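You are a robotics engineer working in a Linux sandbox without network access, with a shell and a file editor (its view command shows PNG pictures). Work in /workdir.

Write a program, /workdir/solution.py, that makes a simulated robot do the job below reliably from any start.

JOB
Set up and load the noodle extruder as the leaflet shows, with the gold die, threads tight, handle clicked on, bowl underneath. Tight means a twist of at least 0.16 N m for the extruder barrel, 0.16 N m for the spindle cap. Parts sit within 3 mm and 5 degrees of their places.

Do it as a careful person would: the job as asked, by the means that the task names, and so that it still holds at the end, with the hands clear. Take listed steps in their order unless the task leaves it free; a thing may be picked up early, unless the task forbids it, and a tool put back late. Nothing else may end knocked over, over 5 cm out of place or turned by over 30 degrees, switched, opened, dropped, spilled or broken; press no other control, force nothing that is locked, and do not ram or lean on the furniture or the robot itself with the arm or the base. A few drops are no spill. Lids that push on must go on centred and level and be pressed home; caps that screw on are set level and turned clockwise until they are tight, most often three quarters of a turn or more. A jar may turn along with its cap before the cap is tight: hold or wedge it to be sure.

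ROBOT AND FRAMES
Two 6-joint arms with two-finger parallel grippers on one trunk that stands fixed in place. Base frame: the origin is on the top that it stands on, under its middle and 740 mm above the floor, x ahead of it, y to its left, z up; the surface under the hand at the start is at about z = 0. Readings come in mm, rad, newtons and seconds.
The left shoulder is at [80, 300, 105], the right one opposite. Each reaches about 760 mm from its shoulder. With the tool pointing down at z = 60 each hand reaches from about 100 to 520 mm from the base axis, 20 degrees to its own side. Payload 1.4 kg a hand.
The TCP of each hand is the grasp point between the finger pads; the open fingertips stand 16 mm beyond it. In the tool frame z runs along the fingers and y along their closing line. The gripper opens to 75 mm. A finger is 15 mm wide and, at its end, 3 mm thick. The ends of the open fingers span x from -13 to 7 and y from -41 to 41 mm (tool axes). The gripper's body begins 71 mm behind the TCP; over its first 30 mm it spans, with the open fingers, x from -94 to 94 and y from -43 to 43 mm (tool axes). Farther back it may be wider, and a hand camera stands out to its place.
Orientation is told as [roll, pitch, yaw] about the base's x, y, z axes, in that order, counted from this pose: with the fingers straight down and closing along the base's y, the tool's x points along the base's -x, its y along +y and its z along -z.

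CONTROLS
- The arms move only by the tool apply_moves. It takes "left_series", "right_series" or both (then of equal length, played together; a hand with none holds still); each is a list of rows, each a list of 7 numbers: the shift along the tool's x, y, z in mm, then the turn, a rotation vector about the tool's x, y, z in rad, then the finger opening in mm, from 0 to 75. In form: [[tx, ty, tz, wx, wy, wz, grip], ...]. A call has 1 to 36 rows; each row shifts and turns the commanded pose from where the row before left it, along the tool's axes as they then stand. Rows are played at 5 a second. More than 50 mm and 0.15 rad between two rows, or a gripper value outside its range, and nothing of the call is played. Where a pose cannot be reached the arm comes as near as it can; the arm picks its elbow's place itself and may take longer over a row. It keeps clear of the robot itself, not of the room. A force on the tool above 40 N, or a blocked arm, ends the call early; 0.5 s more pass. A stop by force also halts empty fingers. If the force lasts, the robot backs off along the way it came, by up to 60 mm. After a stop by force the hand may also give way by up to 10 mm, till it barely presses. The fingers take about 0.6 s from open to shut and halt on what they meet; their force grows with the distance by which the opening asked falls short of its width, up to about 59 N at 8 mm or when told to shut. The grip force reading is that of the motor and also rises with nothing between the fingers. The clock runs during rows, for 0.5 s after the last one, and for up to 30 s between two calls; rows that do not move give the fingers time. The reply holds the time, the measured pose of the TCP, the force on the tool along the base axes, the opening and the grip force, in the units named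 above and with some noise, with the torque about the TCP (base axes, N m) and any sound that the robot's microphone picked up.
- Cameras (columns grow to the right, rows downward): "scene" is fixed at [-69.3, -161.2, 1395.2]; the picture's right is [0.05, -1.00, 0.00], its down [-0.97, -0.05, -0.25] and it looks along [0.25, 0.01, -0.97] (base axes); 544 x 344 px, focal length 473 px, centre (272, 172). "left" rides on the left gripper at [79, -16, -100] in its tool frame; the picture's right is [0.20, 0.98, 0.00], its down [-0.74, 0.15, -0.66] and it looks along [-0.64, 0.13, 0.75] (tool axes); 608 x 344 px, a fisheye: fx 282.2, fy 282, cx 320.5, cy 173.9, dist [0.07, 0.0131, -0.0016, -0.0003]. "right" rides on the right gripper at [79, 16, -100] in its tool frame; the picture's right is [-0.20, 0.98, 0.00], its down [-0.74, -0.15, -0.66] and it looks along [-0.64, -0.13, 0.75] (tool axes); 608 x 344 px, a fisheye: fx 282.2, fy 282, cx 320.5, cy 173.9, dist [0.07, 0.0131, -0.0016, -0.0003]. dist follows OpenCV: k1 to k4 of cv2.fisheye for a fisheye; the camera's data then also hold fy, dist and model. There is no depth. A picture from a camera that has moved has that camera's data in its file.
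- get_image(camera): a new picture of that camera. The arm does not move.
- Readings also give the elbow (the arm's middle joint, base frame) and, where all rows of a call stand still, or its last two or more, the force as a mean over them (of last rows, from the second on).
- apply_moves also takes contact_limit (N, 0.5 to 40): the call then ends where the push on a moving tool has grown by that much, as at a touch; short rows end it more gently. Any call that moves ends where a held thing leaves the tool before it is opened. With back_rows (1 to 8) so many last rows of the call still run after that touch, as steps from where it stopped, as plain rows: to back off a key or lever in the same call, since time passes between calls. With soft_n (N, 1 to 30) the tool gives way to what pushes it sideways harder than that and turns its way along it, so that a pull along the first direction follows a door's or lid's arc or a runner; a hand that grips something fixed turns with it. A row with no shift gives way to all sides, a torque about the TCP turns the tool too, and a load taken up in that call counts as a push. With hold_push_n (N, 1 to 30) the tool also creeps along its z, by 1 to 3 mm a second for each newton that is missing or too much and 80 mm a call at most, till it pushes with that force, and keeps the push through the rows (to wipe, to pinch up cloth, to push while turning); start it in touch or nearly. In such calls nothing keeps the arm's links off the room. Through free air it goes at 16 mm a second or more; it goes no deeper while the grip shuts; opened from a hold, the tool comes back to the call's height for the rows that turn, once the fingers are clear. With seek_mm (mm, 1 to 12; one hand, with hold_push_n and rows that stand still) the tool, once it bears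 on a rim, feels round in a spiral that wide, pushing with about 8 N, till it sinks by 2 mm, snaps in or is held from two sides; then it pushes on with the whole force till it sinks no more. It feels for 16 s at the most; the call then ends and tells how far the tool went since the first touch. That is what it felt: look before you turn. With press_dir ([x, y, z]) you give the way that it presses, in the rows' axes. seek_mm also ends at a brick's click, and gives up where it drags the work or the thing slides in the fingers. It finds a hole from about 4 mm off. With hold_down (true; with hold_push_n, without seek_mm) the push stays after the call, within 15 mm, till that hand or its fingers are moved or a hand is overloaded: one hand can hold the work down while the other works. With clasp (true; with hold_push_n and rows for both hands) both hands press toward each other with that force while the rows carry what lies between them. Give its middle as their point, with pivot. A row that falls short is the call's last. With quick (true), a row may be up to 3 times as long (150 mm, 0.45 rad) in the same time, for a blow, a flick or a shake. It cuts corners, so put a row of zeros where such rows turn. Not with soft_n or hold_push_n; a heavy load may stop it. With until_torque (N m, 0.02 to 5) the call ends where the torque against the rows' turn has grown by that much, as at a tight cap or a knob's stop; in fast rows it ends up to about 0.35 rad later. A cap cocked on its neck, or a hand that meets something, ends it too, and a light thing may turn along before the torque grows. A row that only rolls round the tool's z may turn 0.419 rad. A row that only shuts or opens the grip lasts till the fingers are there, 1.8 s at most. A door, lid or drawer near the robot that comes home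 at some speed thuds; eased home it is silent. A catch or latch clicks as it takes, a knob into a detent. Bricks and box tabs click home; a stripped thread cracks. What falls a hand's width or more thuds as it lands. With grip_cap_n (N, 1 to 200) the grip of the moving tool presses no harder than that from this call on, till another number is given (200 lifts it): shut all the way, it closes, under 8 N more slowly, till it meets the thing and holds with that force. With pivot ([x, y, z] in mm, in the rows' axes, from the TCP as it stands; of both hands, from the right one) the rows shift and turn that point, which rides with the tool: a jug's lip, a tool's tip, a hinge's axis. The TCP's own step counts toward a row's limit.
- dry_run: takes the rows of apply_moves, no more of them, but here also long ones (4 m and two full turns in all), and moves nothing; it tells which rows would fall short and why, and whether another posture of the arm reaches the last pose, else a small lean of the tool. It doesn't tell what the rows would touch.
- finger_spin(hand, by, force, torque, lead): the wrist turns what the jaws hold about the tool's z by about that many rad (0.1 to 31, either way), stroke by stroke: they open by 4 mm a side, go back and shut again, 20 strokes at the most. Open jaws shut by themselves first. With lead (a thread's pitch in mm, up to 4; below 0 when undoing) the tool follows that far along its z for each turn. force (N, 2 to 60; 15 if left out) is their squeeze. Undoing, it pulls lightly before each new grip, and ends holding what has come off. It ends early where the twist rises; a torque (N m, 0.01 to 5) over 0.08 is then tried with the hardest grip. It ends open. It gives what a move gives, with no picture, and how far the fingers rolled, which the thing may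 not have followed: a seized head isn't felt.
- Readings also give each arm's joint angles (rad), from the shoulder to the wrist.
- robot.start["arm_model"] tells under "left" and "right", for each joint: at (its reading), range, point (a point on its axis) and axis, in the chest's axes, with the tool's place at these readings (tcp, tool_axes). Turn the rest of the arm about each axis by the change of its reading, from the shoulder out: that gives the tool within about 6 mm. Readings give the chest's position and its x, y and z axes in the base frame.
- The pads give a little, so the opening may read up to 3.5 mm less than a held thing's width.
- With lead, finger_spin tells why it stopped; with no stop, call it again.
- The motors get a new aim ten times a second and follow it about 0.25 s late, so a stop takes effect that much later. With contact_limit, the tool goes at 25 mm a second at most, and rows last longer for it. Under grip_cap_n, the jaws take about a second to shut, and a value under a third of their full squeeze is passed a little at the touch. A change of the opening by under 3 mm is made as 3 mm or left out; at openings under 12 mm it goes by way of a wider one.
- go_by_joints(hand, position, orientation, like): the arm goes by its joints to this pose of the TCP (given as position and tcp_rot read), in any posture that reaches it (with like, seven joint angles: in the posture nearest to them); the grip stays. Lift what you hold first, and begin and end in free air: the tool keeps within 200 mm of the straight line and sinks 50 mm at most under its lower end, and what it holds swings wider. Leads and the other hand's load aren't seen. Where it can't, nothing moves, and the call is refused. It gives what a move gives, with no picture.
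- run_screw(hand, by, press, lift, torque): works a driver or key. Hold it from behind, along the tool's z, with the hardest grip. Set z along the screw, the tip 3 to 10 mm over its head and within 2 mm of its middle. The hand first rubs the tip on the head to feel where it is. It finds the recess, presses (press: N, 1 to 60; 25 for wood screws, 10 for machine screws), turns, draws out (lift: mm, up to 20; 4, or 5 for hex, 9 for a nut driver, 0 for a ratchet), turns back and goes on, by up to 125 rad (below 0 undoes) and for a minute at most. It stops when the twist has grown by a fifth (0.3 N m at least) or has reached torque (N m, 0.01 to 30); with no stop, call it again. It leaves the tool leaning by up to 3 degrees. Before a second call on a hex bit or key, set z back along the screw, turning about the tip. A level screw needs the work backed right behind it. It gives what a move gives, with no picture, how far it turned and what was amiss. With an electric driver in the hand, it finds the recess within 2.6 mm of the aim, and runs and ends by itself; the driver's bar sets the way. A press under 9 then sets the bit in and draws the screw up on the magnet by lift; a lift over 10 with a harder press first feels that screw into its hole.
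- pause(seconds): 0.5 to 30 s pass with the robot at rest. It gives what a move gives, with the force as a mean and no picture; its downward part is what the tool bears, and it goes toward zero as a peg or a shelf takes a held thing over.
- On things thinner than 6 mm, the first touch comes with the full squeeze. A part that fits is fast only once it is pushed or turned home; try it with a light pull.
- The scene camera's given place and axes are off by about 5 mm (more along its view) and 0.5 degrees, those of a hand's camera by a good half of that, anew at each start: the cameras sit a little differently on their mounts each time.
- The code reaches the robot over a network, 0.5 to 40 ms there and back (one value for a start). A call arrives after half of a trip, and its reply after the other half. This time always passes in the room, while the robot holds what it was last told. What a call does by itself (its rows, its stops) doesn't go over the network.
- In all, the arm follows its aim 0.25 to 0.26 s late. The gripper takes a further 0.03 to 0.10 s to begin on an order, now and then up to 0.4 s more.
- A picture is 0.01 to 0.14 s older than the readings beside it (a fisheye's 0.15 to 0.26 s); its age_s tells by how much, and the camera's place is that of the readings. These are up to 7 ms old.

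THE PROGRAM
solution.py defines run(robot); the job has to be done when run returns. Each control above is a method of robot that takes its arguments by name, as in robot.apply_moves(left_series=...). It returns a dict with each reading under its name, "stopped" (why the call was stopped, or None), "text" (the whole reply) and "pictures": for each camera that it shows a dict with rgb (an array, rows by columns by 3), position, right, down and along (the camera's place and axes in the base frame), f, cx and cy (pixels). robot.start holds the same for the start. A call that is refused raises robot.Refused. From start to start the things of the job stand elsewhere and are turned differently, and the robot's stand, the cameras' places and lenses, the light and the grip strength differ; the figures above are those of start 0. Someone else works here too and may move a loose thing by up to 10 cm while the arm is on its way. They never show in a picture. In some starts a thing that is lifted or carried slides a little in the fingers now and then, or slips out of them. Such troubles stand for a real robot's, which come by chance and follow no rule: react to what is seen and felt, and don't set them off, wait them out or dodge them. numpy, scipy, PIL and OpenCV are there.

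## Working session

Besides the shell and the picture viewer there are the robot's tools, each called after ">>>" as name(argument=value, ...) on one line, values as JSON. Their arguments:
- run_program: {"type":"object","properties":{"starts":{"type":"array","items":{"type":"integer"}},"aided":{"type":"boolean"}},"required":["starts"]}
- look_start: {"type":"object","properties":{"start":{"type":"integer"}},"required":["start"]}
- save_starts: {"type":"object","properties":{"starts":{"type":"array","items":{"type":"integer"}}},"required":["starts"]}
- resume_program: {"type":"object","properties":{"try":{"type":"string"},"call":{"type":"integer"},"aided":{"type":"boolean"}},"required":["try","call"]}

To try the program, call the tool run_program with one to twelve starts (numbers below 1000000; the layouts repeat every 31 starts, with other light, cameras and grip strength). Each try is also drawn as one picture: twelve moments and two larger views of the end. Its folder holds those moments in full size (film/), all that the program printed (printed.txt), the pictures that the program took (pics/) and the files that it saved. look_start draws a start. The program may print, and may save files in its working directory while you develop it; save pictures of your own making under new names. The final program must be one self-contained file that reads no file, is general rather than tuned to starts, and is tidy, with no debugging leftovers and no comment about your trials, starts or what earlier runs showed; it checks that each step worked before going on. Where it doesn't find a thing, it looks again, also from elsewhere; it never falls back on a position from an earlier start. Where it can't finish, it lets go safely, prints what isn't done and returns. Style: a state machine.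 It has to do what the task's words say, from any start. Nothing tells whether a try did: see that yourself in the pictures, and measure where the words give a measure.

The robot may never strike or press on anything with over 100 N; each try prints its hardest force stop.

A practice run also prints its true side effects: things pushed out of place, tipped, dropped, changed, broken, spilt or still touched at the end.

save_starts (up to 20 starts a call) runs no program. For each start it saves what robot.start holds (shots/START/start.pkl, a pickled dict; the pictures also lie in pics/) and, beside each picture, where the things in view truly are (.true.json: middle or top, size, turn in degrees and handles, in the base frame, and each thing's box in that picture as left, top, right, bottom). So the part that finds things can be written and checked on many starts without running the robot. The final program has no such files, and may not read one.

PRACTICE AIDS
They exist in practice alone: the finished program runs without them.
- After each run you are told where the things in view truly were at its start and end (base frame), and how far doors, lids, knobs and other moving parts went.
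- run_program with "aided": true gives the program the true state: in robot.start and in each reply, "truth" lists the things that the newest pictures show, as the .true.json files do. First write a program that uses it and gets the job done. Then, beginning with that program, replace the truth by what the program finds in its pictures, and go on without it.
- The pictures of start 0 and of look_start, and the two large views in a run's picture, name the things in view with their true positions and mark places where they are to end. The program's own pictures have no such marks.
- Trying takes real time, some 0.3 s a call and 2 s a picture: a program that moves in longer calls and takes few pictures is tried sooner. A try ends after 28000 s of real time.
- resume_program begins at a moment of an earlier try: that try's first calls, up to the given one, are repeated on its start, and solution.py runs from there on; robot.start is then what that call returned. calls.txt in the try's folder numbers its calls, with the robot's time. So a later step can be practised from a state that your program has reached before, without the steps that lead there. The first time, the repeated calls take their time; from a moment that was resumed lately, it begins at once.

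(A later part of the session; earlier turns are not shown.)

>>> run_program(starts=[62,63,64,65,66,67,68,69], aided=true)

```text
start 62: the program ran to its end; ended at 264 s after 130 calls; force stops 0; side effects: none; picture: runs/045_start62/film.png
truly, at the start (base frame, mm): noodle extruder stand middle [300.0, -34.0, 47.0], turned -91.0 degrees; round hole die middle [439.0, 204.0, 11.0], turned -8.0 degrees; buckwheat dough roll middle [247.0, -182.0, 39.0], turned -46.0 degrees; extruder piston middle [346.0, -182.0, 20.0], turned -38.0 degrees; blue noodle bowl middle [382.0, -480.0, 23.0], turned 95.0 degrees; extruder barrel middle [355.0, 121.0, 36.0], turned 123.0 degrees; spindle cap middle [241.0, 127.0, 24.0], turned 49.0 degrees; spindle handle middle [300.0, -351.0, 19.0], turned -90.0 degrees; extruder parts board middle [309.0, 247.0, 4.0], turned -95.0 degrees; slotted die middle [311.0, 376.0, 19.0], turned -95.0 degrees; dough board middle [300.0, -345.0, 4.0], turned -90.0 degrees; noodle extruder leaflet middle [593.0, -61.0, 133.0], turned -82.0 degrees; purple towel middle [641.0, -490.0, 23.0], its own corners [[645.0, -409.0, 3.0], [530.0, -507.0, 9.0], [741.0, -549.0, 3.0], [609.0, -416.0, 48.0]], 27% lying open
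truly, at the end (base frame, mm): noodle extruder stand middle [300.0, -34.0, 47.0], turned -91.0 degrees; round hole die middle [439.0, 204.0, 11.0], turned -8.0 degrees; buckwheat dough roll middle [247.0, -182.0, 39.0], turned -46.0 degrees; extruder piston middle [346.0, -182.0, 20.0], turned -38.0 degrees; blue noodle bowl middle [304.0, -33.0, 35.0], turned 129.0 degrees; extruder barrel middle [355.0, 121.0, 36.0], turned 123.0 degrees; spindle cap middle [241.0, 127.0, 24.0], turned 49.0 degrees; spindle handle middle [300.0, -351.0, 19.0], turned -90.0 degrees; noodle extruder leaflet middle [593.0, -61.0, 133.0], turned -82.0 degrees; extruder parts board middle [309.0, 247.0, 4.0], turned -95.0 degrees; dough board middle [300.0, -345.0, 4.0], turned -90.0 degrees; slotted die middle [311.0, 376.0, 19.0], turned -95.0 degrees

start 63: the program ran to its end; ended at 341 s after 175 calls; force stops 0; side effects: none; picture: runs/045_start63/film.png
truly, at the start (base frame, mm): noodle extruder stand middle [276.0, 152.0, 47.0], turned -90.0 degrees; round hole die middle [373.0, 482.0, 15.0], turned -125.0 degrees; buckwheat dough roll middle [266.0, -79.0, 39.0], turned 114.0 degrees; extruder piston middle [97.0, -136.0, 12.0], turned 167.0 degrees; blue noodle bowl middle [269.0, -240.0, 26.0], turned -91.0 degrees; extruder barrel middle [295.0, 400.0, 36.0], turned 79.0 degrees; spindle cap middle [237.0, 292.0, 37.0], turned -74.0 degrees; spindle handle middle [276.0, -144.0, 19.0], turned -91.0 degrees; noodle extruder leaflet middle [514.0, 172.0, 133.0], turned -84.0 degrees; purple towel middle [591.0, -290.0, 23.0], its own corners [[595.0, -209.0, 3.0], [480.0, -307.0, 9.0], [691.0, -349.0, 3.0], [559.0, -216.0, 48.0]], 27%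 lying open; extruder parts board middle [289.0, 452.0, 4.0], turned -90.0 degrees; dough board middle [276.0, -138.0, 4.0], turned -91.0 degrees; slotted die middle [280.0, 580.0, 19.0], turned -90.0 degrees; noodle press thickness dial middle [798.0, 490.0, 150.0], turned to 0.0 degrees (shut 0.0, open 100.0)
truly, at the end (base frame, mm): noodle extruder stand middle [276.0, 152.0, 47.0], turned -90.0 degrees; round hole die middle [373.0, 482.0, 15.0], turned -125.0 degrees; buckwheat dough roll middle [266.0, -79.0, 39.0], turned 114.0 degrees; extruder piston middle [97.0, -136.0, 12.0], turned 167.0 degrees; blue noodle bowl middle [281.0, 152.0, 35.0], turned 4.0 degrees; extruder barrel middle [295.0, 400.0, 36.0], turned 79.0 degrees; spindle cap middle [237.0, 292.0, 37.0], turned -74.0 degrees; spindle handle middle [276.0, -144.0, 19.0], turned -91.0 degrees; noodle extruder leaflet middle [514.0, 172.0, 133.0], turned -84.0 degrees; extruder parts board middle [289.0, 452.0, 4.0], turned -90.0 degrees; dough board middle [276.0, -138.0, 4.0], turned -91.0 degrees; slotted die middle [280.0, 580.0, 19.0], turned -90.0 degrees
truly, parts that move: noodle press thickness dial turns from 0 (shut) to 100 (open) degrees: 0 at the start, 0 to 0 on the way, 0 at the end

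start 64: the program ran to its end; ended at 343 s after 186 calls; force stops 0; side effects: none; picture: runs/045_start64/film.png
truly, at the start (base frame, mm): noodle extruder stand middle [293.0, 13.0, 47.0], turned -86.0 degrees; round hole die middle [336.0, 371.0, 19.0], turned 93.0 degrees; buckwheat dough roll middle [255.0, -199.0, 39.0], turned 100.0 degrees; extruder piston middle [356.0, -120.0, 18.0], turned -76.0 degrees; blue noodle bowl middle [295.0, -397.0, 26.0], turned -90.0 degrees; extruder barrel middle [320.0, 172.0, 36.0], turned 74.0 degrees; spindle cap middle [389.0, 294.0, 29.0], turned 171.0 degrees; spindle handle middle [300.0, -301.0, 19.0], turned -90.0 degrees; dough board middle [300.0, -295.0, 4.0], turned -90.0 degrees; extruder parts board middle [296.0, 301.0, 4.0], turned -88.0 degrees; slotted die middle [281.0, 429.0, 19.0], turned -88.0 degrees; purple towel middle [641.0, -440.0, 23.0], its own corners [[645.0, -359.0, 3.0], [530.0, -457.0, 9.0], [741.0, -499.0, 3.0], [609.0, -366.0, 48.0]], 27% lying open; noodle extruder leaflet middle [530.0, -16.0, 133.0], turned -84.0 degrees
truly, at the end (base frame, mm): noodle extruder stand middle [293.0, 13.0, 47.0], turned -86.0 degrees; round hole die middle [336.0, 371.0, 19.0], turned 93.0 degrees; buckwheat dough roll middle [255.0, -199.0, 39.0], turned 100.0 degrees; extruder piston middle [356.0, -120.0, 18.0], turned -76.0 degrees; blue noodle bowl middle [299.0, 15.0, 35.0], turned 24.0 degrees; extruder barrel middle [320.0, 172.0, 36.0], turned 74.0 degrees; spindle cap middle [389.0, 294.0, 29.0], turned 171.0 degrees; spindle handle middle [300.0, -301.0, 19.0], turned -90.0 degrees; extruder parts board middle [296.0, 301.0, 4.0], turned -88.0 degrees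; noodle extruder leaflet middle [530.0, -16.0, 133.0], turned -84.0 degrees; slotted die middle [281.0, 429.0, 19.0], turned -88.0 degrees; dough board middle [300.0, -295.0, 4.0], turned -90.0 degrees

start 65: the program ran to its end; ended at 292 s after 153 calls; force stops 0; side effects: none; picture: runs/045_start65/film.png
truly, at the start (base frame, mm): noodle extruder stand middle [290.0, 5.0, 47.0], turned -90.0 degrees; round hole die middle [201.0, 305.0, 17.0], turned -158.0 degrees; buckwheat dough roll middle [303.0, -219.0, 39.0], turned -102.0 degrees; extruder piston middle [230.0, -134.0, 18.0], turned -130.0 degrees; blue noodle bowl middle [389.0, -363.0, 26.0], turned -83.0 degrees; extruder barrel middle [232.0, 159.0, 32.0], turned -158.0 degrees; spindle cap middle [365.0, 250.0, 29.0], turned -70.0 degrees; spindle handle middle [321.0, -293.0, 19.0], turned -83.0 degrees; dough board middle [320.0, -287.0, 4.0], turned -83.0 degrees; extruder parts board middle [278.0, 300.0, 4.0], turned -71.0 degrees; slotted die middle [227.0, 418.0, 19.0], turned -71.0 degrees; purple towel middle [641.0, -440.0, 23.0], its own corners [[645.0, -359.0, 3.0], [530.0, -457.0, 9.0], [741.0, -499.0, 3.0], [609.0, -366.0, 48.0]], 27% lying open; noodle extruder leaflet middle [584.0, -34.0, 133.0], turned -88.0 degrees
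truly, at the end (base frame, mm): noodle extruder stand middle [290.0, 5.0, 47.0], turned -90.0 degrees; round hole die middle [201.0, 305.0, 17.0], turned -158.0 degrees; buckwheat dough roll middle [303.0, -219.0, 39.0], turned -102.0 degrees; extruder piston middle [230.0, -134.0, 18.0], turned -130.0 degrees; blue noodle bowl middle [293.0, 6.0, 35.0], turned -60.0 degrees; extruder barrel middle [144.0, 122.0, 28.0], turned -49.0 degrees; spindle cap middle [365.0, 250.0, 29.0], turned -70.0 degrees; spindle handle middle [321.0, -293.0, 19.0], turned -83.0 degrees; noodle extruder leaflet middle [584.0, -34.0, 133.0], turned -88.0 degrees; dough board middle [320.0, -287.0, 4.0], turned -83.0 degrees; extruder parts board middle [278.0, 300.0, 4.0], turned -71.0 degrees; slotted die middle [227.0, 418.0, 19.0], turned -71.0 degrees

start 66: the program ran to its end; ended at 306 s after 144 calls; force stops 0; side effects: none; picture: runs/045_start66/film.png
truly, at the start (base frame, mm): noodle extruder stand middle [256.0, -61.0, 47.0], turned -94.0 degrees; round hole die middle [378.0, 277.0, 19.0], turned 139.0 degrees; buckwheat dough roll middle [360.0, -256.0, 39.0], turned 158.0 degrees; extruder piston middle [285.0, -269.0, 20.0], turned 178.0 degrees; blue noodle bowl middle [295.0, -447.0, 26.0], turned -90.0 degrees; extruder barrel middle [445.0, 91.0, 28.0], turned -2.0 degrees; spindle cap middle [232.0, 59.0, 21.0], turned -84.0 degrees; spindle handle middle [300.0, -351.0, 19.0], turned -90.0 degrees; extruder parts board middle [314.0, 273.0, 4.0], turned -93.0 degrees; dough board middle [300.0, -345.0, 4.0], turned -90.0 degrees; slotted die middle [310.0, 402.0, 19.0], turned -93.0 degrees; noodle extruder leaflet middle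 [573.0, -67.0, 133.0], turned -90.0 degrees; purple towel middle [641.0, -490.0, 23.0], its own corners [[645.0, -409.0, 3.0], [530.0, -507.0, 9.0], [741.0, -549.0, 3.0], [609.0, -416.0, 48.0]], 27% lying open
truly, at the end (base frame, mm): noodle extruder stand middle [256.0, -61.0, 47.0], turned -94.0 degrees; round hole die middle [378.0, 277.0, 19.0], turned 139.0 degrees; buckwheat dough roll middle [360.0, -256.0, 39.0], turned 158.0 degrees; extruder piston middle [285.0, -269.0, 20.0], turned 178.0 degrees; blue noodle bowl middle [261.0, -62.0, 35.0], turned 28.0 degrees; extruder barrel middle [445.0, 91.0, 28.0], turned -2.0 degrees; spindle cap middle [232.0, 59.0, 21.0], turned -84.0 degrees; spindle handle middle [300.0, -351.0, 19.0], turned -90.0 degrees; noodle extruder leaflet middle [573.0, -67.0, 133.0], turned -90.0 degrees; dough board middle [300.0, -345.0, 4.0], turned -90.0 degrees; extruder parts board middle [314.0, 273.0, 4.0], turned -93.0 degrees; slotted die middle [310.0, 402.0, 19.0], turned -93.0 degrees

start 67: the program ran to its end; ended at 292 s after 135 calls; force stops 0; side effects: none; picture: runs/045_start67/film.png
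truly, at the start (base frame, mm): noodle extruder stand middle [262.0, 205.0, 47.0], turned -115.0 degrees; round hole die middle [403.0, 571.0, 16.0], turned -71.0 degrees; buckwheat dough roll middle [178.0, -42.0, 19.0], turned 90.0 degrees; extruder piston middle [342.0, 39.0, 20.0], turned 93.0 degrees; blue noodle bowl middle [382.0, -252.0, 23.0], turned -94.0 degrees; extruder barrel middle [142.0, 499.0, 28.0], turned -57.0 degrees; spindle cap middle [334.0, 411.0, 37.0], turned -48.0 degrees; spindle handle middle [300.0, -101.0, 19.0], turned -90.0 degrees; noodle extruder leaflet middle [584.0, 213.0, 133.0], turned -94.0 degrees; dough board middle [300.0, -95.0, 4.0], turned -90.0 degrees; extruder parts board middle [327.0, 530.0, 4.0], turned -81.0 degrees; purple towel middle [641.0, -240.0, 23.0], its own corners [[645.0, -159.0, 3.0], [530.0, -257.0, 9.0], [741.0, -299.0, 3.0], [609.0, -166.0, 48.0]], 27% lying open; tube lamp body middle [305.0, 205.0, -144.0], turned -90.0 degrees; lamp tube board middle [305.0, 510.0, -183.0], turned -90.0 degrees; slotted die middle [297.0, 654.0, 19.0], turned -81.0 degrees; lamp cover board middle [305.0, -100.0, -187.0], turned -90.0 degrees
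truly, at the end (base frame, mm): noodle extruder stand middle [262.0, 205.0, 47.0], turned -115.0 degrees; round hole die middle [403.0, 571.0, 16.0], turned -71.0 degrees; buckwheat dough roll middle [178.0, -42.0, 19.0], turned 90.0 degrees; extruder piston middle [342.0, 39.0, 20.0], turned 93.0 degrees; blue noodle bowl middle [268.0, 204.0, 35.0], turned -6.0 degrees; extruder barrel middle [142.0, 499.0, 28.0], turned -57.0 degrees; spindle cap middle [334.0, 411.0, 37.0], turned -48.0 degrees; spindle handle middle [300.0, -101.0, 19.0], turned -90.0 degrees; noodle extruder leaflet middle [584.0, 213.0, 133.0], turned -94.0 degrees; dough board middle [300.0, -95.0, 4.0], turned -90.0 degrees; extruder parts board middle [327.0, 530.0, 4.0], turned -81.0 degrees; tube lamp body middle [305.0, 205.0, -144.0], turned -90.0 degrees; slotted die middle [297.0, 654.0, 19.0], turned -81.0 degrees; lamp cover board middle [305.0, -100.0, -187.0], turned -90.0 degrees; mirror pan middle [231.0, -100.0, -172.0], turned -90.0 degrees; lamp tube board middle [305.0, 510.0, -183.0], turned -90.0 degrees

start 68: the program ran to its end; ended at 305 s after 163 calls; force stops 0; side effects: none; picture: runs/045_start68/film.png
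truly, at the start (base frame, mm): noodle extruder stand middle [278.0, 48.0, 47.0], turned -105.0 degrees; round hole die middle [265.0, 277.0, 19.0], turned -146.0 degrees; buckwheat dough roll middle [330.0, -106.0, 39.0], turned 111.0 degrees; extruder piston middle [234.0, -157.0, 17.0], turned -42.0 degrees; blue noodle bowl middle [301.0, -344.0, 26.0], turned -92.0 degrees; extruder barrel middle [417.0, 211.0, 28.0], turned -49.0 degrees; spindle cap middle [213.0, 376.0, 37.0], turned 167.0 degrees; spindle handle middle [309.0, -248.0, 19.0], turned -92.0 degrees; dough board middle [309.0, -242.0, 4.0], turned -92.0 degrees; extruder parts board middle [296.0, 365.0, 4.0], turned -115.0 degrees; slotted die middle [341.0, 485.0, 19.0], turned -115.0 degrees; purple towel middle [641.0, -390.0, 23.0], its own corners [[645.0, -309.0, 3.0], [530.0, -407.0, 9.0], [741.0, -449.0, 3.0], [609.0, -316.0, 48.0]], 27% lying open; noodle extruder leaflet middle [596.0, 22.0, 133.0], turned -96.0 degrees
truly, at the end (base frame, mm): noodle extruder stand middle [278.0, 48.0, 47.0], turned -105.0 degrees; round hole die middle [265.0, 277.0, 19.0], turned -146.0 degrees; buckwheat dough roll middle [330.0, -106.0, 39.0], turned 111.0 degrees; extruder piston middle [234.0, -157.0, 17.0], turned -42.0 degrees; blue noodle bowl middle [281.0, 49.0, 35.0], turned 16.0 degrees; extruder barrel middle [417.0, 211.0, 28.0], turned -49.0 degrees; spindle cap middle [213.0, 376.0, 37.0], turned 167.0 degrees; spindle handle middle [309.0, -248.0, 19.0], turned -92.0 degrees; noodle extruder leaflet middle [596.0, 22.0, 133.0], turned -96.0 degrees; dough board middle [309.0, -242.0, 4.0], turned -92.0 degrees; extruder parts board middle [296.0, 365.0, 4.0], turned -115.0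 degrees; slotted die middle [341.0, 485.0, 19.0], turned -115.0 degrees

start 69: the program ran to its end; ended at 282 s after 144 calls; force stops 0; side effects: none; picture: runs/045_start69/film.png
truly, at the start (base frame, mm): noodle extruder stand middle [319.0, 9.0, 47.0], turned -75.0 degrees; round hole die middle [360.0, 202.0, 19.0], turned 135.0 degrees; buckwheat dough roll middle [311.0, -132.0, 39.0], turned 89.0 degrees; extruder piston middle [338.0, -215.0, 20.0], turned -93.0 degrees; blue noodle bowl middle [295.0, -397.0, 26.0], turned -90.0 degrees; extruder barrel middle [180.0, 331.0, 28.0], turned -89.0 degrees; spindle cap middle [447.0, 361.0, 21.0], turned -15.0 degrees; spindle handle middle [300.0, -301.0, 19.0], turned -90.0 degrees; extruder parts board middle [303.0, 330.0, 4.0], turned -73.0 degrees; dough board middle [300.0, -295.0, 4.0], turned -90.0 degrees; slotted die middle [255.0, 449.0, 19.0], turned -73.0 degrees; purple towel middle [641.0, -440.0, 23.0], its own corners [[645.0, -359.0, 3.0], [530.0, -457.0, 9.0], [741.0, -499.0, 3.0], [609.0, -366.0, 48.0]], 27% lying open; noodle extruder leaflet middle [559.0, 35.0, 133.0], turned -97.0 degrees
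truly, at the end (base frame, mm): noodle extruder stand middle [319.0, 9.0, 47.0], turned -75.0 degrees; round hole die middle [360.0, 202.0, 19.0], turned 135.0 degrees; buckwheat dough roll middle [311.0, -132.0, 39.0], turned 89.0 degrees; extruder piston middle [338.0, -215.0, 20.0], turned -93.0 degrees; blue noodle bowl middle [325.0, 12.0, 35.0], turned 34.0 degrees; extruder barrel middle [180.0, 331.0, 28.0], turned -89.0 degrees; spindle cap middle [447.0, 361.0, 21.0], turned -15.0 degrees; spindle handle middle [300.0, -301.0, 19.0], turned -90.0 degrees; noodle extruder leaflet middle [559.0, 35.0, 133.0], turned -97.0 degrees; extruder parts board middle [303.0, 330.0, 4.0], turned -73.0 degrees; dough board middle [300.0, -295.0, 4.0], turned -90.0 degrees; slotted die middle [255.0, 449.0, 19.0], turned -73.0 degrees
```

```bash
cd /workdir; for s in 62 63 64 65 66 67 68 69; do echo == $s; grep -E "CLOSE|WHERE|:|plan" runs/045_start$s/out.txt | grep -v TEXT | sed 's/eyes.*//' | cut -c1-160 | head -32; done
```

```text
== 62
[121]   plan right lean 45 relay False
[148]   CLOSE#7 bowl c [   0.9 -101.7   73. ] tilt 9.6 true c [   1.7 -102.    72.5] tilt 10 
[160]   CLOSE#10 bowl c [-0.6 -2.9 40.7] tilt 10.5 true c [-0.1 -2.  40.5] tilt 11 
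[165]   WHERE held [-4.3  1.3 40.5] 10 heading 80 F [ 0.3  1.3 -0.1]
[167]   WHERE open [-1.2  0.9 34.5] 0 heading 80 F [ 0.2  0.  -0.2]
[170]   WHERE gone [-1.2  0.9 34.5] 0 heading 80 F [ 0.8  0.7 -0.7]
[176]   CLOSE#13 bowl c [-1.2  0.  34.5] tilt 0.3 true c [-1.1 -1.  34.5] tilt 0 
[184]   CLOSE#16 bowl c [-1.3 -0.5 34.8] tilt 0.2 true c [-1.1 -1.  34.5] tilt 0 
CHECK: the bowl does not sit right
[186]   plan right lean 45 relay False
[213]   CLOSE#23 bowl c [ 2.6  1.1 50.6] tilt 9.8 true c [ 1.9  1.  49.5] tilt 10 
[225]   CLOSE#26 bowl c [-1.  -4.2 41.1] tilt 10.7 true c [-2.  -5.  39.5] tilt 11 
[227]   WHERE held [-4.3  1.3 39.5] 10 heading 80 F [-1.1  1.3 -1.8]
[229]   WHERE open [-1.2  0.9 34.5] 0 heading 80 F [ 0.1  0.1 -3. ]
[232]   WHERE gone [-1.2  0.9 34.5] 0 heading 80 F [-0.4  0.3 -2.3]
[238]   CLOSE#29 bowl c [-1.7 -0.  34.7] tilt 0.2 true c [-1.1 -1.  34.5] tilt 0 
[245]   CLOSE#32 bowl c [-1.3 -0.9 34.9] tilt 0.1 true c [-1.1 -1.  34.5] tilt 0 
CHECK: the bowl does not sit right
== 63
[121]   plan right lean 45 relay False
[148]   CLOSE#7 bowl c [  7.4 -99.4  70.1] tilt 9.6 true c [  5.  -99.   68.5] tilt 10 
[160]   CLOSE#12 bowl c [-0.4  0.2 41.3] tilt 9.2 true c [-1.   1.  40.5] tilt 10 
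[176]   CLOSE#17 bowl c [-3.2 -3.9 41.7] tilt 9.9 true c [-1.  -3.  39.5] tilt 11 
[193]   CLOSE#22 bowl c [-1.3 -4.3 41.4] tilt 10.2 true c [ 1.  -3.  40.5] tilt 11 
[204]   WHERE held [-2.  -2.  40.5] 12 heading 90 F [ 0.3 -1.   1.9]
[206]   WHERE open [ 2.  -1.  35.5] 0 heading 90 F [-0.6 -2.1  0.3]
[209]   WHERE gone [-11.    1.   34.5] 0 heading 90 F [ 1.   0.5 -0.7]
[215]   CLOSE#26 bowl c [ -0.4 -11.9  35. ] tilt 0.1 true c [ -1.  -11.   34.5] tilt 0 
[222]   CLOSE#30 bowl c [ -0.5 -11.7  35.3] tilt 0.2 true c [ -1.  -11.   34.5] tilt 0 
CHECK: the bowl does not sit right
[224]   plan right lean 45 relay False
[251]   CLOSE#41 bowl c [ 2.4 -9.5 48.6] tilt 10.2 true c [ 3.  -8.  47.5] tilt 11 
[269]   CLOSE#46 bowl c [-0.5 -4.8 42.4] tilt 10.4 true c [ 0.  -3.  41.5] tilt 12 
[272]   WHERE held [-4.   1.  40.5] 11 heading 90 F [-1.1 -0.8 -2.5]
[274]   WHERE open [ 0.   0.  34.5] 0 heading 90 F [-0.5  0.9 -1. ]
[277]   WHERE gone [ 0.   0.  34.5] 0 heading 90 F [ 0.6  0.7 -0.8]
[283]   CLOSE#49 bowl c [-1.3  0.9 34.6] tilt 0.5 true c [ 0.   0.  34.5] tilt 0 
[290]   CLOSE#52 bowl c [ 0.4 -0.9 34.9] tilt 0.2 true c [ 0.   0.  34.5] tilt 0 
CHECK: the bowl does not sit right
== 64
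[121]   plan right lean 45 relay False
[146]   CLOSE#7 bowl c [   2.8 -100.5   70.3] tilt 10.6 true c [   4.3 -101.5   68.5] tilt 11 
[157]   CLOSE#10 bowl c [-2.1 -1.5 41.3] tilt 10.5 true c [ 2.2 -2.1 39.5] tilt 10 
[170]   CLOSE#14 bowl c [ 2.  -4.9 40.8] tilt 10.3 true c [ 3.1 -3.2 39.5] tilt 10 
[181]   CLOSE#17 bowl c [ 1.4 -2.5 40.2] tilt 9.1 true c [ 1.2 -2.1 39.5] tilt 10 
[192]   WHERE held [-4.   0.2 40.5] 11 heading 80 F [-0.8 -1.9 -1.2]
[194]   WHERE open [-1.1  0.5 34.5] 0 heading 80 F [ 0.  -0.4 -0.4]
[197]   WHERE gone [-1.1  0.5 34.5] 0 heading 80 F [ 1.1  0.4 -1.4]
[203]   CLOSE#20 bowl c [-2.2 -2.  34.8] tilt 0.2 true c [-0.7 -0.9 34.5] tilt 0 
[211]   CLOSE#23 bowl c [-1.7 -1.8 35. ] tilt 0.1 true c [-0.7 -0.9 34.5] tilt 0 
CHECK: the bowl does not sit right
[213]   plan left lean 45 relay False
[237]   CLOSE#34 bowl c [-3.6 -2.8 51.4] tilt 9.0 true c [-5.7 -0.6 48.5] tilt 10 
[254]   CLOSE#39 bowl c [ 2.2 -1.  41.4] tilt 12.0 true c [ 0.3 -1.  40.5] tilt 12 
[272]   CLOSE#44 bowl c [-1.3 -3.5 40.1] tilt 9.9 true c [-1.9 -3.9 39.5] tilt 10 
[281]   WHERE held [-3.   0.4 41.5] 10 heading 100 F [ 0.5 -1.4 -0.7]
[283]   WHERE open [ 2.4  1.1 34.5] 0 heading 100 F [ 0.2 -1.7 -0.6]
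[286]   WHERE gone [ 1.4  1.4 34.5] 0 heading 100 F [ 0.7  0.3 -1.3]
[293]   CLOSE#47 bowl c [-2.5  1.1 34.9] tilt 0.2 true c [-1.6  1.1 34.5] tilt 0 
[301]   CLOSE#50 bowl c [-2.4  0.7 35. ] tilt 0.1 true c [-1.6  1.1 34.5] tilt 0 
CHECK: the bowl does not sit right
== 65
[121]   plan right lean 45 relay False
[147]   CLOSE#7 bowl c [   4.4 -102.4   70.6] tilt 9.2 true c [   4.  -102.    70.5] tilt 10 
[158]   CLOSE#10 bowl c [-2.8 -0.9 41.2] tilt 10.5 true c [-2.  -1.  40.5] tilt 11 
[171]   CLOSE#13 bowl c [-0.4 -2.9 41.2] tilt 9.9 true c [ 0.  -4.  39.5] tilt 11 
[180]   WHERE held [-5.1  0.1 39.5] 11 heading 80 F [-1.4 -1.  -2.1]
[182]   WHERE open [-1.8 -1.3 34.5] 0 heading 80 F [-1.  -0.3 -1.9]
[185]   WHERE gone [-3.8 -1.7 34.5] 0 heading 80 F [ 1.3 -0.9 -1.6]
[192]   CLOSE#16 bowl c [ 1.1 -3.4 34.5] tilt 0.3 true c [ 1.  -4.  34.5] tilt 0 
[200]   CLOSE#19 bowl c [ 1.1 -4.3 34.8] tilt 0.0 true c [ 1.  -4.  34.5] tilt 0 
CHECK: the bowl does not sit right
[202]   plan right lean 45 relay False
[229]   CLOSE#26 bowl c [ 7.1 -4.8 48.6] tilt 10.9 true c [ 7.  -5.  47.5] tilt 11 
[247]   CLOSE#29 bowl c [-2.8 -3.8 41.7] tilt 11.0 true c [-2.  -4.  41.5] tilt 11 
[250]   WHERE held [-5.1  0.1 40.5] 9 heading 80 F [-0.6  1.4 -2.1]
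[252]   WHERE open [-2.1  0.6 34.5] 0 heading 80 F [ 0.2 -0.2 -2.3]
[255]   WHERE gone [-2.1  0.6 34.5] 0 heading 80 F [ 0.7 -2.1 -1.9]
[261]   CLOSE#32 bowl c [-0.8 -1.8 35.1] tilt 0.4 true c [-1.  -2.  34.5] tilt 0 
[268]   CLOSE#35 bowl c [-0.8 -1.9 35. ] tilt 0.4 true c [-1.  -2.  34.5] tilt 0 
CHECK: the bowl does not sit right
== 66
[121]   plan right lean 45 relay False
[147]   CLOSE#7 bowl c [   1.1 -102.1   75.1] tilt 9.8 true c [   1.8 -102.1   74.5] tilt 11 
[160]   CLOSE#11 bowl c [ 0.1 -1.1 41.5] tilt 11.9 true c [-0.1 -3.  40.5] tilt 11 
[171]   CLOSE#15 bowl c [-1.1 -2.6 40.1] tilt 10.8 true c [ 0.  -5.  39.5] tilt 9 
[176]   WHERE held [-4.9 -0.9 40.5] 9 heading 80 F [ 1.2  1.1 -1. ]
[178]   WHERE open [-0.8 -0.9 34.5] 0 heading 80 F [ 1.1  0.3 -2.3]
[181]   WHERE gone [-1.8 -1.1 34.5] 0 heading 80 F [ 0.7 -4.6 -3.7]
[187]   CLOSE#18 bowl c [ 0.8 -1.3 34.6] tilt 0.3 true c [ 0.8 -1.9 34.5] tilt 0 
[195]   CLOSE#21 bowl c [ 1.1 -2.  35. ] tilt 0.3 true c [ 0.8 -1.9 34.5] tilt 0 
CHECK: the bowl does not sit right
[197]   plan right lean 45 relay False
[226]   CLOSE#30 bowl c [ 2.7  0.7 48.6] tilt 10.8 true c [ 2.6  0.2 48.5] tilt 12 
[237]   CLOSE#34 bowl c [-1.5 -4.  41.8] tilt 10.4 true c [-1.1 -4.1 41.5] tilt 11 
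[241]   WHERE held [-3.  -0.4 39.5] 11 heading 80 F [ 0.6 -0.9  0. ]
[243]   WHERE open [ 0.2 -0.6 34.5] 0 heading 80 F [ 0.6 -0.5  0. ]
[246]   WHERE gone [ 0.2 -0.6 34.5] 0 heading 80 F [ 0.1  0.8 -0.7]
[252]   CLOSE#37 bowl c [ 0.8  0.4 34.4] tilt 0.2 true c [ 0.6  0.1 34.5] tilt 0 
[259]   CLOSE#40 bowl c [ 0.8  0.4 34.5] tilt 0.2 true c [ 0.6  0.1 34.5] tilt 0 
CHECK: the bowl does not sit right
== 67
[121]   plan right lean 45 relay False
[147]   CLOSE#9 bowl c [  2.5 100.6  75.3] tilt 10.4 true c [  2.  101.9  75.5] tilt 11 
[159]   CLOSE#14 bowl c [-0.9  2.4 41.7] tilt 10.7 true c [-1.6  3.1 41.5] tilt 11 
[161]   WHERE held [-3.3 -1.  39.5] 10 heading -80 F [ 2.8  3.  -1.3]
[163]   WHERE open [-0.2 -1.2 34.5] 0 heading -80 F [ 0.5  1.  -0.6]
[166]   WHERE gone [-0.2 -1.2 34.5] 0 heading -80 F [-1.3 -0.1 -0.6]
[173]   CLOSE#17 bowl c [-2.9 -1.5 34.4] tilt 0.4 true c [-1.2 -0.  34.5] tilt 0 
[181]   CLOSE#20 bowl c [-1.2 -0.3 34.9] tilt 0.5 true c [-1.2 -0.  34.5] tilt 0 
CHECK: the bowl does not sit right
[183]   plan right lean 45 relay False
[209]   CLOSE#31 bowl c [ 5.3 -2.2 48.7] tilt 13.0 true c [ 5.  -1.6 48.5] tilt 12 
[228]   CLOSE#36 bowl c [ 0.2  4.1 42.4] tilt 9.8 true c [-0.6  5.8 41.5] tilt 9 
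[232]   WHERE held [-4.3 -1.3 41.5] 10 heading -80 F [-1.1 -1.2 -1.1]
[234]   WHERE open [-1.1 -1.5 34.5] 0 heading -80 F [-1.5 -1.7  0.2]
[237]   WHERE gone [-1.1 -1.5 34.5] 0 heading -80 F [-6.9 -6.4 -2.8]
[243]   CLOSE#40 bowl c [-1.8 -1.  34.7] tilt 0.7 true c [-1.6  0.9 34.5] tilt 0 
[250]   CLOSE#43 bowl c [-1.6 -0.7 35. ] tilt 0.9 true c [-1.6  0.9 34.5] tilt 0 
CHECK: the bowl does not sit right
== 68
[121]   plan right lean 45 relay False
[147]   CLOSE#7 bowl c [  3.8 -99.8  71. ] tilt 9.9 true c [   3.8 -100.3   70.5] tilt 10 
[159]   CLOSE#12 bowl c [-1.3 -4.  41.6] tilt 9.7 true c [-1.5 -3.3 41.5] tilt 11 
[163]   WHERE held [-2.8 -0.4 41.5] 11 heading 90 F [-0.5  1.7 -1.6]
[165]   WHERE open [ 1.3 -0.4 34.5] 0 heading 90 F [ 0.3  1.  -0.9]
[168]   WHERE gone [ 1.3 -0.4 34.5] 0 heading 90 F [ 1.8  0.  -1.8]
[174]   CLOSE#15 bowl c [ 0.4  1.9 34.8] tilt 0.2 true c [ 0.4  1.3 34.5] tilt 0 
[182]   CLOSE#18 bowl c [ 1.   1.7 34.8] tilt 0.2 true c [ 0.4  1.3 34.5] tilt 0 
CHECK: the bowl does not sit right
[184]   plan left lean 45 relay False
[220]   CLOSE#27 bowl c [-2.5  6.3 49.4] tilt 11.9 true c [-1.9  5.9 49.5] tilt 10 
[238]   CLOSE#31 bowl c [ 5.  -1.9 43.3] tilt 10.5 true c [ 3.6 -3.  42.5] tilt 10 
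[250]   CLOSE#35 bowl c [ 0.9 -1.9 41.6] tilt 9.7 true c [-0.5 -3.1 40.5] tilt 9 
[259]   WHERE held [-4.6  2.7 39.5] 9 heading 110 F [-0.4  0.  -1.9]
[261]   WHERE open [-1.6  2.4 34.5] 0 heading 110 F [-0.5  0.4 -0.5]
[264]   WHERE gone [-1.6  2.4 34.5] 0 heading 110 F [ 0.1 -0.3 -1. ]
[270]   CLOSE#38 bowl c [-1.9  0.  34.2] tilt 0.3 true c [-1.7 -2.4 34.5] tilt 0 
[278]   CLOSE#41 bowl c [-2.4 -2.3 34.9] tilt 0.2 true c [-1.7 -2.4 34.5] tilt 0 
CHECK: the bowl does not sit right
== 69
[121]   plan right lean 45 relay False
[146]   CLOSE#7 bowl c [   1.6 -103.7   71.1] tilt 10.5 true c [   2.7 -103.    70.5] tilt 11 
[158]   CLOSE#10 bowl c [ 0.9 -4.1 39.3] tilt 11.1 true c [ 1.5 -3.3 39.5] tilt 10 
[169]   WHERE held [-3.8  0.  41.5] 9 heading 80 F [ 1.3  1.7 -0.9]
[171]   WHERE open [ 0.2  0.7 34.5] 0 heading 80 F [-0.2  1.1 -1.1]
[174]   WHERE gone [ 0.2  0.7 34.5] 0 heading 80 F [ 0.5 -0.7 -0.4]
[181]   CLOSE#13 bowl c [ 0.8  0.3 35.1] tilt 0.6 true c [-0.6  0.3 34.5] tilt 0 
[189]   CLOSE#16 bowl c [ 0.6  0.6 34.9] tilt 0.5 true c [-0.6  0.3 34.5] tilt 0 
CHECK: the bowl does not sit right
[191]   plan left lean 45 relay False
[219]   CLOSE#27 bowl c [-1.  -1.2 49.7] tilt 12.0 true c [-1.2 -1.6 48.5] tilt 11 
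[237]   CLOSE#32 bowl c [ 0.5  1.9 41.3] tilt 10.9 true c [-0.6  4.5 40.5] tilt 9 
[240]   WHERE held [-5.3 -1.2 40.5] 9 heading -100 F [ 1.9 -1.4 -0.6]
[242]   WHERE open [-1.3 -1.6 34.5] 0 heading -100 F [ 0.5 -1.  -1.6]
[245]   WHERE gone [-1.3 -1.6 34.5] 0 heading -100 F [ 5.2 -1.4  1.1]
[251]   CLOSE#36 bowl c [-0.3  1.9 34.7] tilt 0.1 true c [-1.3  1.6 34.5] tilt 0 
[259]   CLOSE#39 bowl c [-0.3  1.9 34.9] tilt 0.0 true c [-1.3  1.6 34.5] tilt 0 
CHECK: the bowl does not sit right
```

```bash
cd /workdir; awk '/^\[19[0-9]\]|^\[20[0-9]\]|^\[21[0]\]/' runs/045_start63/out.txt | cut -c1-200; sed -n '80,92p' runs/045_start63/calls.txt | cut -c1-400; ls runs/045_start63/pics | tail -60 | tr '\n' ' '; grep -n "def hand_solids" -A32 src/*.py
```

```text
[193]   fit#18 n1 bowl 0.56 d[ 0.2  0.  -0.1] r0.4
[193]   fit#19 n30 bowl 0.57 d[ 2.8 -0.3 -7.1] r4.9
[193]   fit#20 n10 bowl 0.21 d[-6.4 -4.9  9.6] r48.0
[193]   fit#21 n1 stand 0.73 d[ 1.5 -1.6 -0.4] r0.5 bowl 0.57 d[-0.  0. -0.] r0.4
[193]   CLOSE#22 bowl c [-1.3 -4.3 41.4] tilt 10.2 true c [ 1.  -3.  40.5] tilt 11 eyes [128 -85  73] [-108  142  257] [-291  -40  146]
[203]   settled [-0.1  0.8  1.3]
[204]   WHERE held [-2.  -2.  40.5] 12 heading 90 F [ 0.3 -1.   1.9]
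[206]   WHERE open [ 2.  -1.  35.5] 0 heading 90 F [-0.6 -2.1  0.3]
[209]   WHERE gone [-11.    1.   34.5] 0 heading 90 F [ 1.   0.5 -0.7]
[209] == CHECK bowl t=160 real=241 cpu=17
80 149.6 s apply_moves
81 150.5 s apply_moves
82 151.5 s apply_moves
83 152.4 s apply_moves
84 153.4 s apply_moves
85 154.3 s apply_moves
86 155.3 s apply_moves
87 155.3 s get_image
88 156.7 s apply_moves
89 156.7 s get_image
90 157.8 s apply_moves
91 160.4 s apply_moves
92 160.4 s get_image
069_left.json 069_left.png 073_left.json 073_left.png 075_right.json 075_right.png 089_left.json 089_left.png 093_left.json 093_left.png 095_right.json 095_right.png 107_right.json 107_right.png 110_right.json 110_right.png 113_right.json 113_right.png 117_right.json 117_right.png 120_left.json 120_left.png 124_right.json 124_right.png 129_left.json 129_left.png 139_right.json 139_right.png 142_right.json 142_right.png 150_right.json 150_right.png 154_left.json 154_left.png 156_left.json 156_left.png 161_left.json 161_left.png 163_right.json 163_right.png 176_left.json 176_left.png 180_left.json 180_left.png 183_right.json 183_right.png 186_right.json 186_right.png 188_right.json 188_right.png 191_right.json 191_right.png 194_right.json 194_right.png 198_left.json 198_left.png 202_right.json 202_right.png 206_left.json 206_left.png src/30_kinematics.py:92:def hand_solids(opening, margin):
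src/30_kinematics.py-93-    """Convex pieces in the tool frame that hide things from the hand's camera."""
src/30_kinematics.py-94-    tip = [(6.6, 0, 16), (6.6, 2.8, 16), (-4, 0, 16), (-4, 2.8, 16)]
src/30_kinematics.py-95-    waist = [(6.6, 0, -11), (6.6, 7.3, -11), (-28, 0, -11), (-28, 7.3, -11)]
src/30_kinematics.py-96-    root = [(6.6, 0, -48), (6.6, 23, -48), (-60, 0, -48), (-60, 23, -48)]
src/30_kinematics.py-97-    slide = [(x, y, z) for x in (6.6, -97) for y in (0, 24) for z in (-48, -72)]
src/30_kinematics.py-98-    pieces = [np.array(piece) + [0, opening / 2, 0] for piece in (tip + waist, waist + root, slide)]
src/30_kinematics.py-99-    body = list(itertools.product((-94, 12), (-43, 43), (-101, -69)))
src/30_kinematics.py-100-    return [Convex(piece * [1, s, 1], margin) for piece in pieces for s in (1, -1)] + [Convex(body, margin)]
src/30_kinematics.py-101-
src/30_kinematics.py-102-
src/30_kinematics.py-103-def joint_distance(a, b):
src/30_kinematics.py-104-    """Roughly how far the hand moves between two sets of joint angles."""
src/30_kinematics.py-105-    return norm((a - b) * [400, 350, 350, 260, 230, 220])
```

```bash
cd /workdir; python3 -c "
import cv2,numpy as np
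ims=[cv2.imread(f'runs/045_start63/pics/{n}.png') for n in ('176_left','180_left','183_right','186_right')]
import glob
print(sorted(glob.glob('runs/045_start63/pics/*.png')))
"; ls runs/045_start63/film
```

```text
['runs/045_start63/pics/000_left.png', 'runs/045_start63/pics/000_right.png', 'runs/045_start63/pics/000_scene.png', 'runs/045_start63/pics/012_right.png', 'runs/045_start63/pics/016_right.png', 'runs/045_start63/pics/023_right.png', 'runs/045_start63/pics/027_left.png', 'runs/045_start63/pics/033_left.png', 'runs/045_start63/pics/038_left.png', 'runs/045_start63/pics/041_right.png', 'runs/045_start63/pics/048_left.png', 'runs/045_start63/pics/053_left.png', 'runs/045_start63/pics/056_right.png', 'runs/045_start63/pics/069_left.png', 'runs/045_start63/pics/073_left.png', 'runs/045_start63/pics/075_right.png', 'runs/045_start63/pics/089_left.png', 'runs/045_start63/pics/093_left.png', 'runs/045_start63/pics/095_right.png', 'runs/045_start63/pics/107_right.png', 'runs/045_start63/pics/110_right.png', 'runs/045_start63/pics/113_right.png', 'runs/045_start63/pics/117_right.png', 'runs/045_start63/pics/120_left.png', 'runs/045_start63/pics/124_right.png', 'runs/045_start63/pics/129_left.png', 'runs/045_start63/pics/139_right.png', 'runs/045_start63/pics/142_right.png', 'runs/045_start63/pics/150_right.png', 'runs/045_start63/pics/154_left.png', 'runs/045_start63/pics/156_left.png', 'runs/045_start63/pics/161_left.png', 'runs/045_start63/pics/163_right.png', 'runs/045_start63/pics/176_left.png', 'runs/045_start63/pics/180_left.png', 'runs/045_start63/pics/183_right.png', 'runs/045_start63/pics/186_right.png', 'runs/045_start63/pics/188_right.png', 'runs/045_start63/pics/191_right.png', 'runs/045_start63/pics/194_right.png', 'runs/045_start63/pics/198_left.png', 'runs/045_start63/pics/202_right.png',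 'runs/045_start63/pics/206_left.png']
00_0s.png
01_21s.png
02_40s.png
03_67s.png
04_93s.png
05_110s.png
06_141s.png
07_165s.png
08_215s.png
09_256s.png
10_300s.png
11_341s.png
```

```bash
cd /workdir; sed -n '60,105p' src/30_kinematics.py; cat dev/t37.py; cat dev/rv.py
```

```text
    return (np.cross(point[..., None, :] - origins, np.asarray(force)[..., None, :]) * axes).sum(-1) / 1000


def gravity_torques(frames):
    origins = np.moveaxis(frames[..., :3, 3], -2, 0)
    hand = origins[6] + frames[..., 6, :3, :3] @ np.array([-30, 0, -90])
    masses = [(1.4, (origins[1] + origins[2]) / 2), (1.0, (origins[2] + origins[3]) / 2),
              (0.45, (origins[3] + origins[4]) / 2), (0.35, origins[4]), (0.8, hand)]
    return sum(joint_torques(frames, centre, -9.81 * mass * Z) * (np.arange(6) <= link)
               for link, (mass, centre) in enumerate(masses, 1))


def camera_mount(side):
    """The hand camera's nominal pose in the tool frame."""
    right, along = np.array([0.2025 * side, 0.9793, 0]), np.array([-0.643, 0.1335 * side, 0.7541])
    mount = shift([79, -16 * side, -100.2])
    mount[:3, :3] = Rotation.from_matrix(np.c_[right, np.cross(along, right), along]).as_matrix()
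    return mount


def hand_balls(side, opening):
    """Balls (x, y, z, radius) in the tool frame that cover the gripper."""
    finger = np.array([(4, 1.5, 14, 2), (-3, 1.5, 14, 2), (3, 2.5, 7, 3), (-8, 2.5, 7, 3), (2, 3, 0, 4),
                       (-14, 3, 0, 4), (1, 4, -8, 5), (-20, 4, -8, 5), (0, 6, -17, 7), (-28, 5, -17, 6),
                       (-1, 8, -27, 8), (-37, 7, -27, 7), (-4, 11, -38, 11), (-30, 11, -40, 11),
                       (-55, 11, -46, 11), (-85, 12, -55, 13), (-5, 12, -54, 13)]) + [0, opening / 2, 0, 0]
    body = [(x, y, -82, 15) for x in (-82, -44, -6) for y in (-30, 0, 30)]
    body += [(-44, 0, z, 31) for z in (-105, -135, -165)]
    body += [(88, -18 * side, -110, 22), (45, -9 * side, -120, 14), (10, 0, -122, 14)]
    return np.vstack([finger, finger * [1, -1, 1, 1], body])


def hand_solids(opening, margin):
    """Convex pieces in the tool frame that hide things from the hand's camera."""
    tip = [(6.6, 0, 16), (6.6, 2.8, 16), (-4, 0, 16), (-4, 2.8, 16)]
    waist = [(6.6, 0, -11), (6.6, 7.3, -11), (-28, 0, -11), (-28, 7.3, -11)]
    root = [(6.6, 0, -48), (6.6, 23, -48), (-60, 0, -48), (-60, 23, -48)]
    slide = [(x, y, z) for x in (6.6, -97) for y in (0, 24) for z in (-48, -72)]
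    pieces = [np.array(piece) + [0, opening / 2, 0] for piece in (tip + waist, waist + root, slide)]
    body = list(itertools.product((-94, 12), (-43, 43), (-101, -69)))
    return [Convex(piece * [1, s, 1], margin) for piece in pieces for s in (1, -1)] + [Convex(body, margin)]


def joint_distance(a, b):
    """Roughly how far the hand moves between two sets of joint angles."""
    return norm((a - b) * [400, 350, 350, 260, 230, 220])
from rv import *
def sd(shape,P):
    if not isinstance(shape,Lathe): return shape.distance(P)
    p=np.c_[norm(P[:,:2]),P[:,2]];pr=shape.profile
    if pr[0,0] and pr[-1,0]==0: pr=np.vstack([[0,pr[0,1]],pr])
    d=np.min([segment_distance(p,a,b) for a,b in zip(pr,np.roll(pr,-1,0)) if (a[0] or b[0]) and norm(a-b)>0],0)
    ins=np.array([cv2.pointPolygonTest(pr.astype(np.float32),(max(x,1e-3),y),False)>0 for x,y in p.tolist()])
    return np.where(ins,-d,d)
rng=np.random.default_rng(0)
def pts(o):
    out=[]
    for s in hand_solids(o,0):
        c=s.corners;i=rng.integers(len(c),size=(2,500));t=rng.uniform(size=(500,1));out+=[c,c[i[0]]*t+c[i[1]]*(1-t)]
    out.append([[x,s*(o/2+y),16] for x in(-8,7) for y in(0,3) for s in (1,-1)])
    return np.vstack(out)
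parts=make_parts()
for st in make_steps():
    if st.name not in sys.argv[1:]: continue
    part=parts[st.name];P=pts(st.opening)
    for h in st.holds:
        g=[]
        for d in (65,45,25,12,0):
            W=apply(backed_off(h,d),P);e=np.min([sd(s,W) for s in part.shapes],0);g.append(round(e.min(),1))
        Q=pts(st.width+3);e2=np.min([sd(s,apply(h,Q)) for s in part.shapes],0)
        print(st.name,'lean',round(tilt_of(h@DOWN)/DEG),'xup',round(h[2,0],2),*g,'at',P[e.argmin()].round(),'low',W[:,2].min().round(1),'shut',e2.min().round(1),Q[e2.argmin()].round())
"""rebuild views from a run's pics"""
import sys;sys.path.insert(0,'/workdir/dev')
from tail import *
def jobs_of(d): return sorted(glob.glob(f'/workdir/runs/{d}/jobs/*.pkl'),key=lambda f:int(f.split('/')[-1][:-4]))
def views_of(d,lo,hi,models,opening=75):
    V=[];prev={}
    for f in sorted(glob.glob(f'/workdir/runs/{d}/pics/*_*t.json'),key=lambda f:int(f.split('/')[-1].split('_')[0])):
        n,h=f.split('/')[-1][:-5].split('_');n=int(n)
        if not lo<=n<=hi: continue
        j=json.load(open(f));j['rgb']=cv2.imread(f[:-4]+'png')[...,::-1];C=shift(j['position']);C[:3,:3]=np.c_[j['right'],j['down'],j['along']]
        q=backward(SIDES[h],C@inverse(camera_mount(SIDES[h])));w=np.sign(q-prev.get(h,q));prev[h]=q
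        V.append(View(j,models[h],q,w,opening));V[-1].n=n
    return V
import json
def survey_of(d):
    f=f'/tmp/sv_{d}.pkl'
    if not os.path.exists(f):
        M={h:Model(s) for h,s in SIDES.items()};V=views_of(d,0,114,M);P,n=calibrate(V,list(M.values()))
        for m in M.values(): learn_table_tint(m,V)
        pickle.dump(([slim(v) for v in V],find_leaflet(P[n>2],np.random.default_rng(0))),open(f,'wb'))
    return pickle.load(open(f,'rb'))
```

```bash
cd /workdir; python3 -c "
import cv2,numpy as np
ims=[cv2.imread(f'runs/045_start63/pics/{n}.png') for n in ('107_right','110_right','113_right','093_left')]
cv2.imwrite('view/a.png',np.vstack([np.hstack(ims[:2]),np.hstack(ims[2:])]))
"
```

```text
(no output)
```

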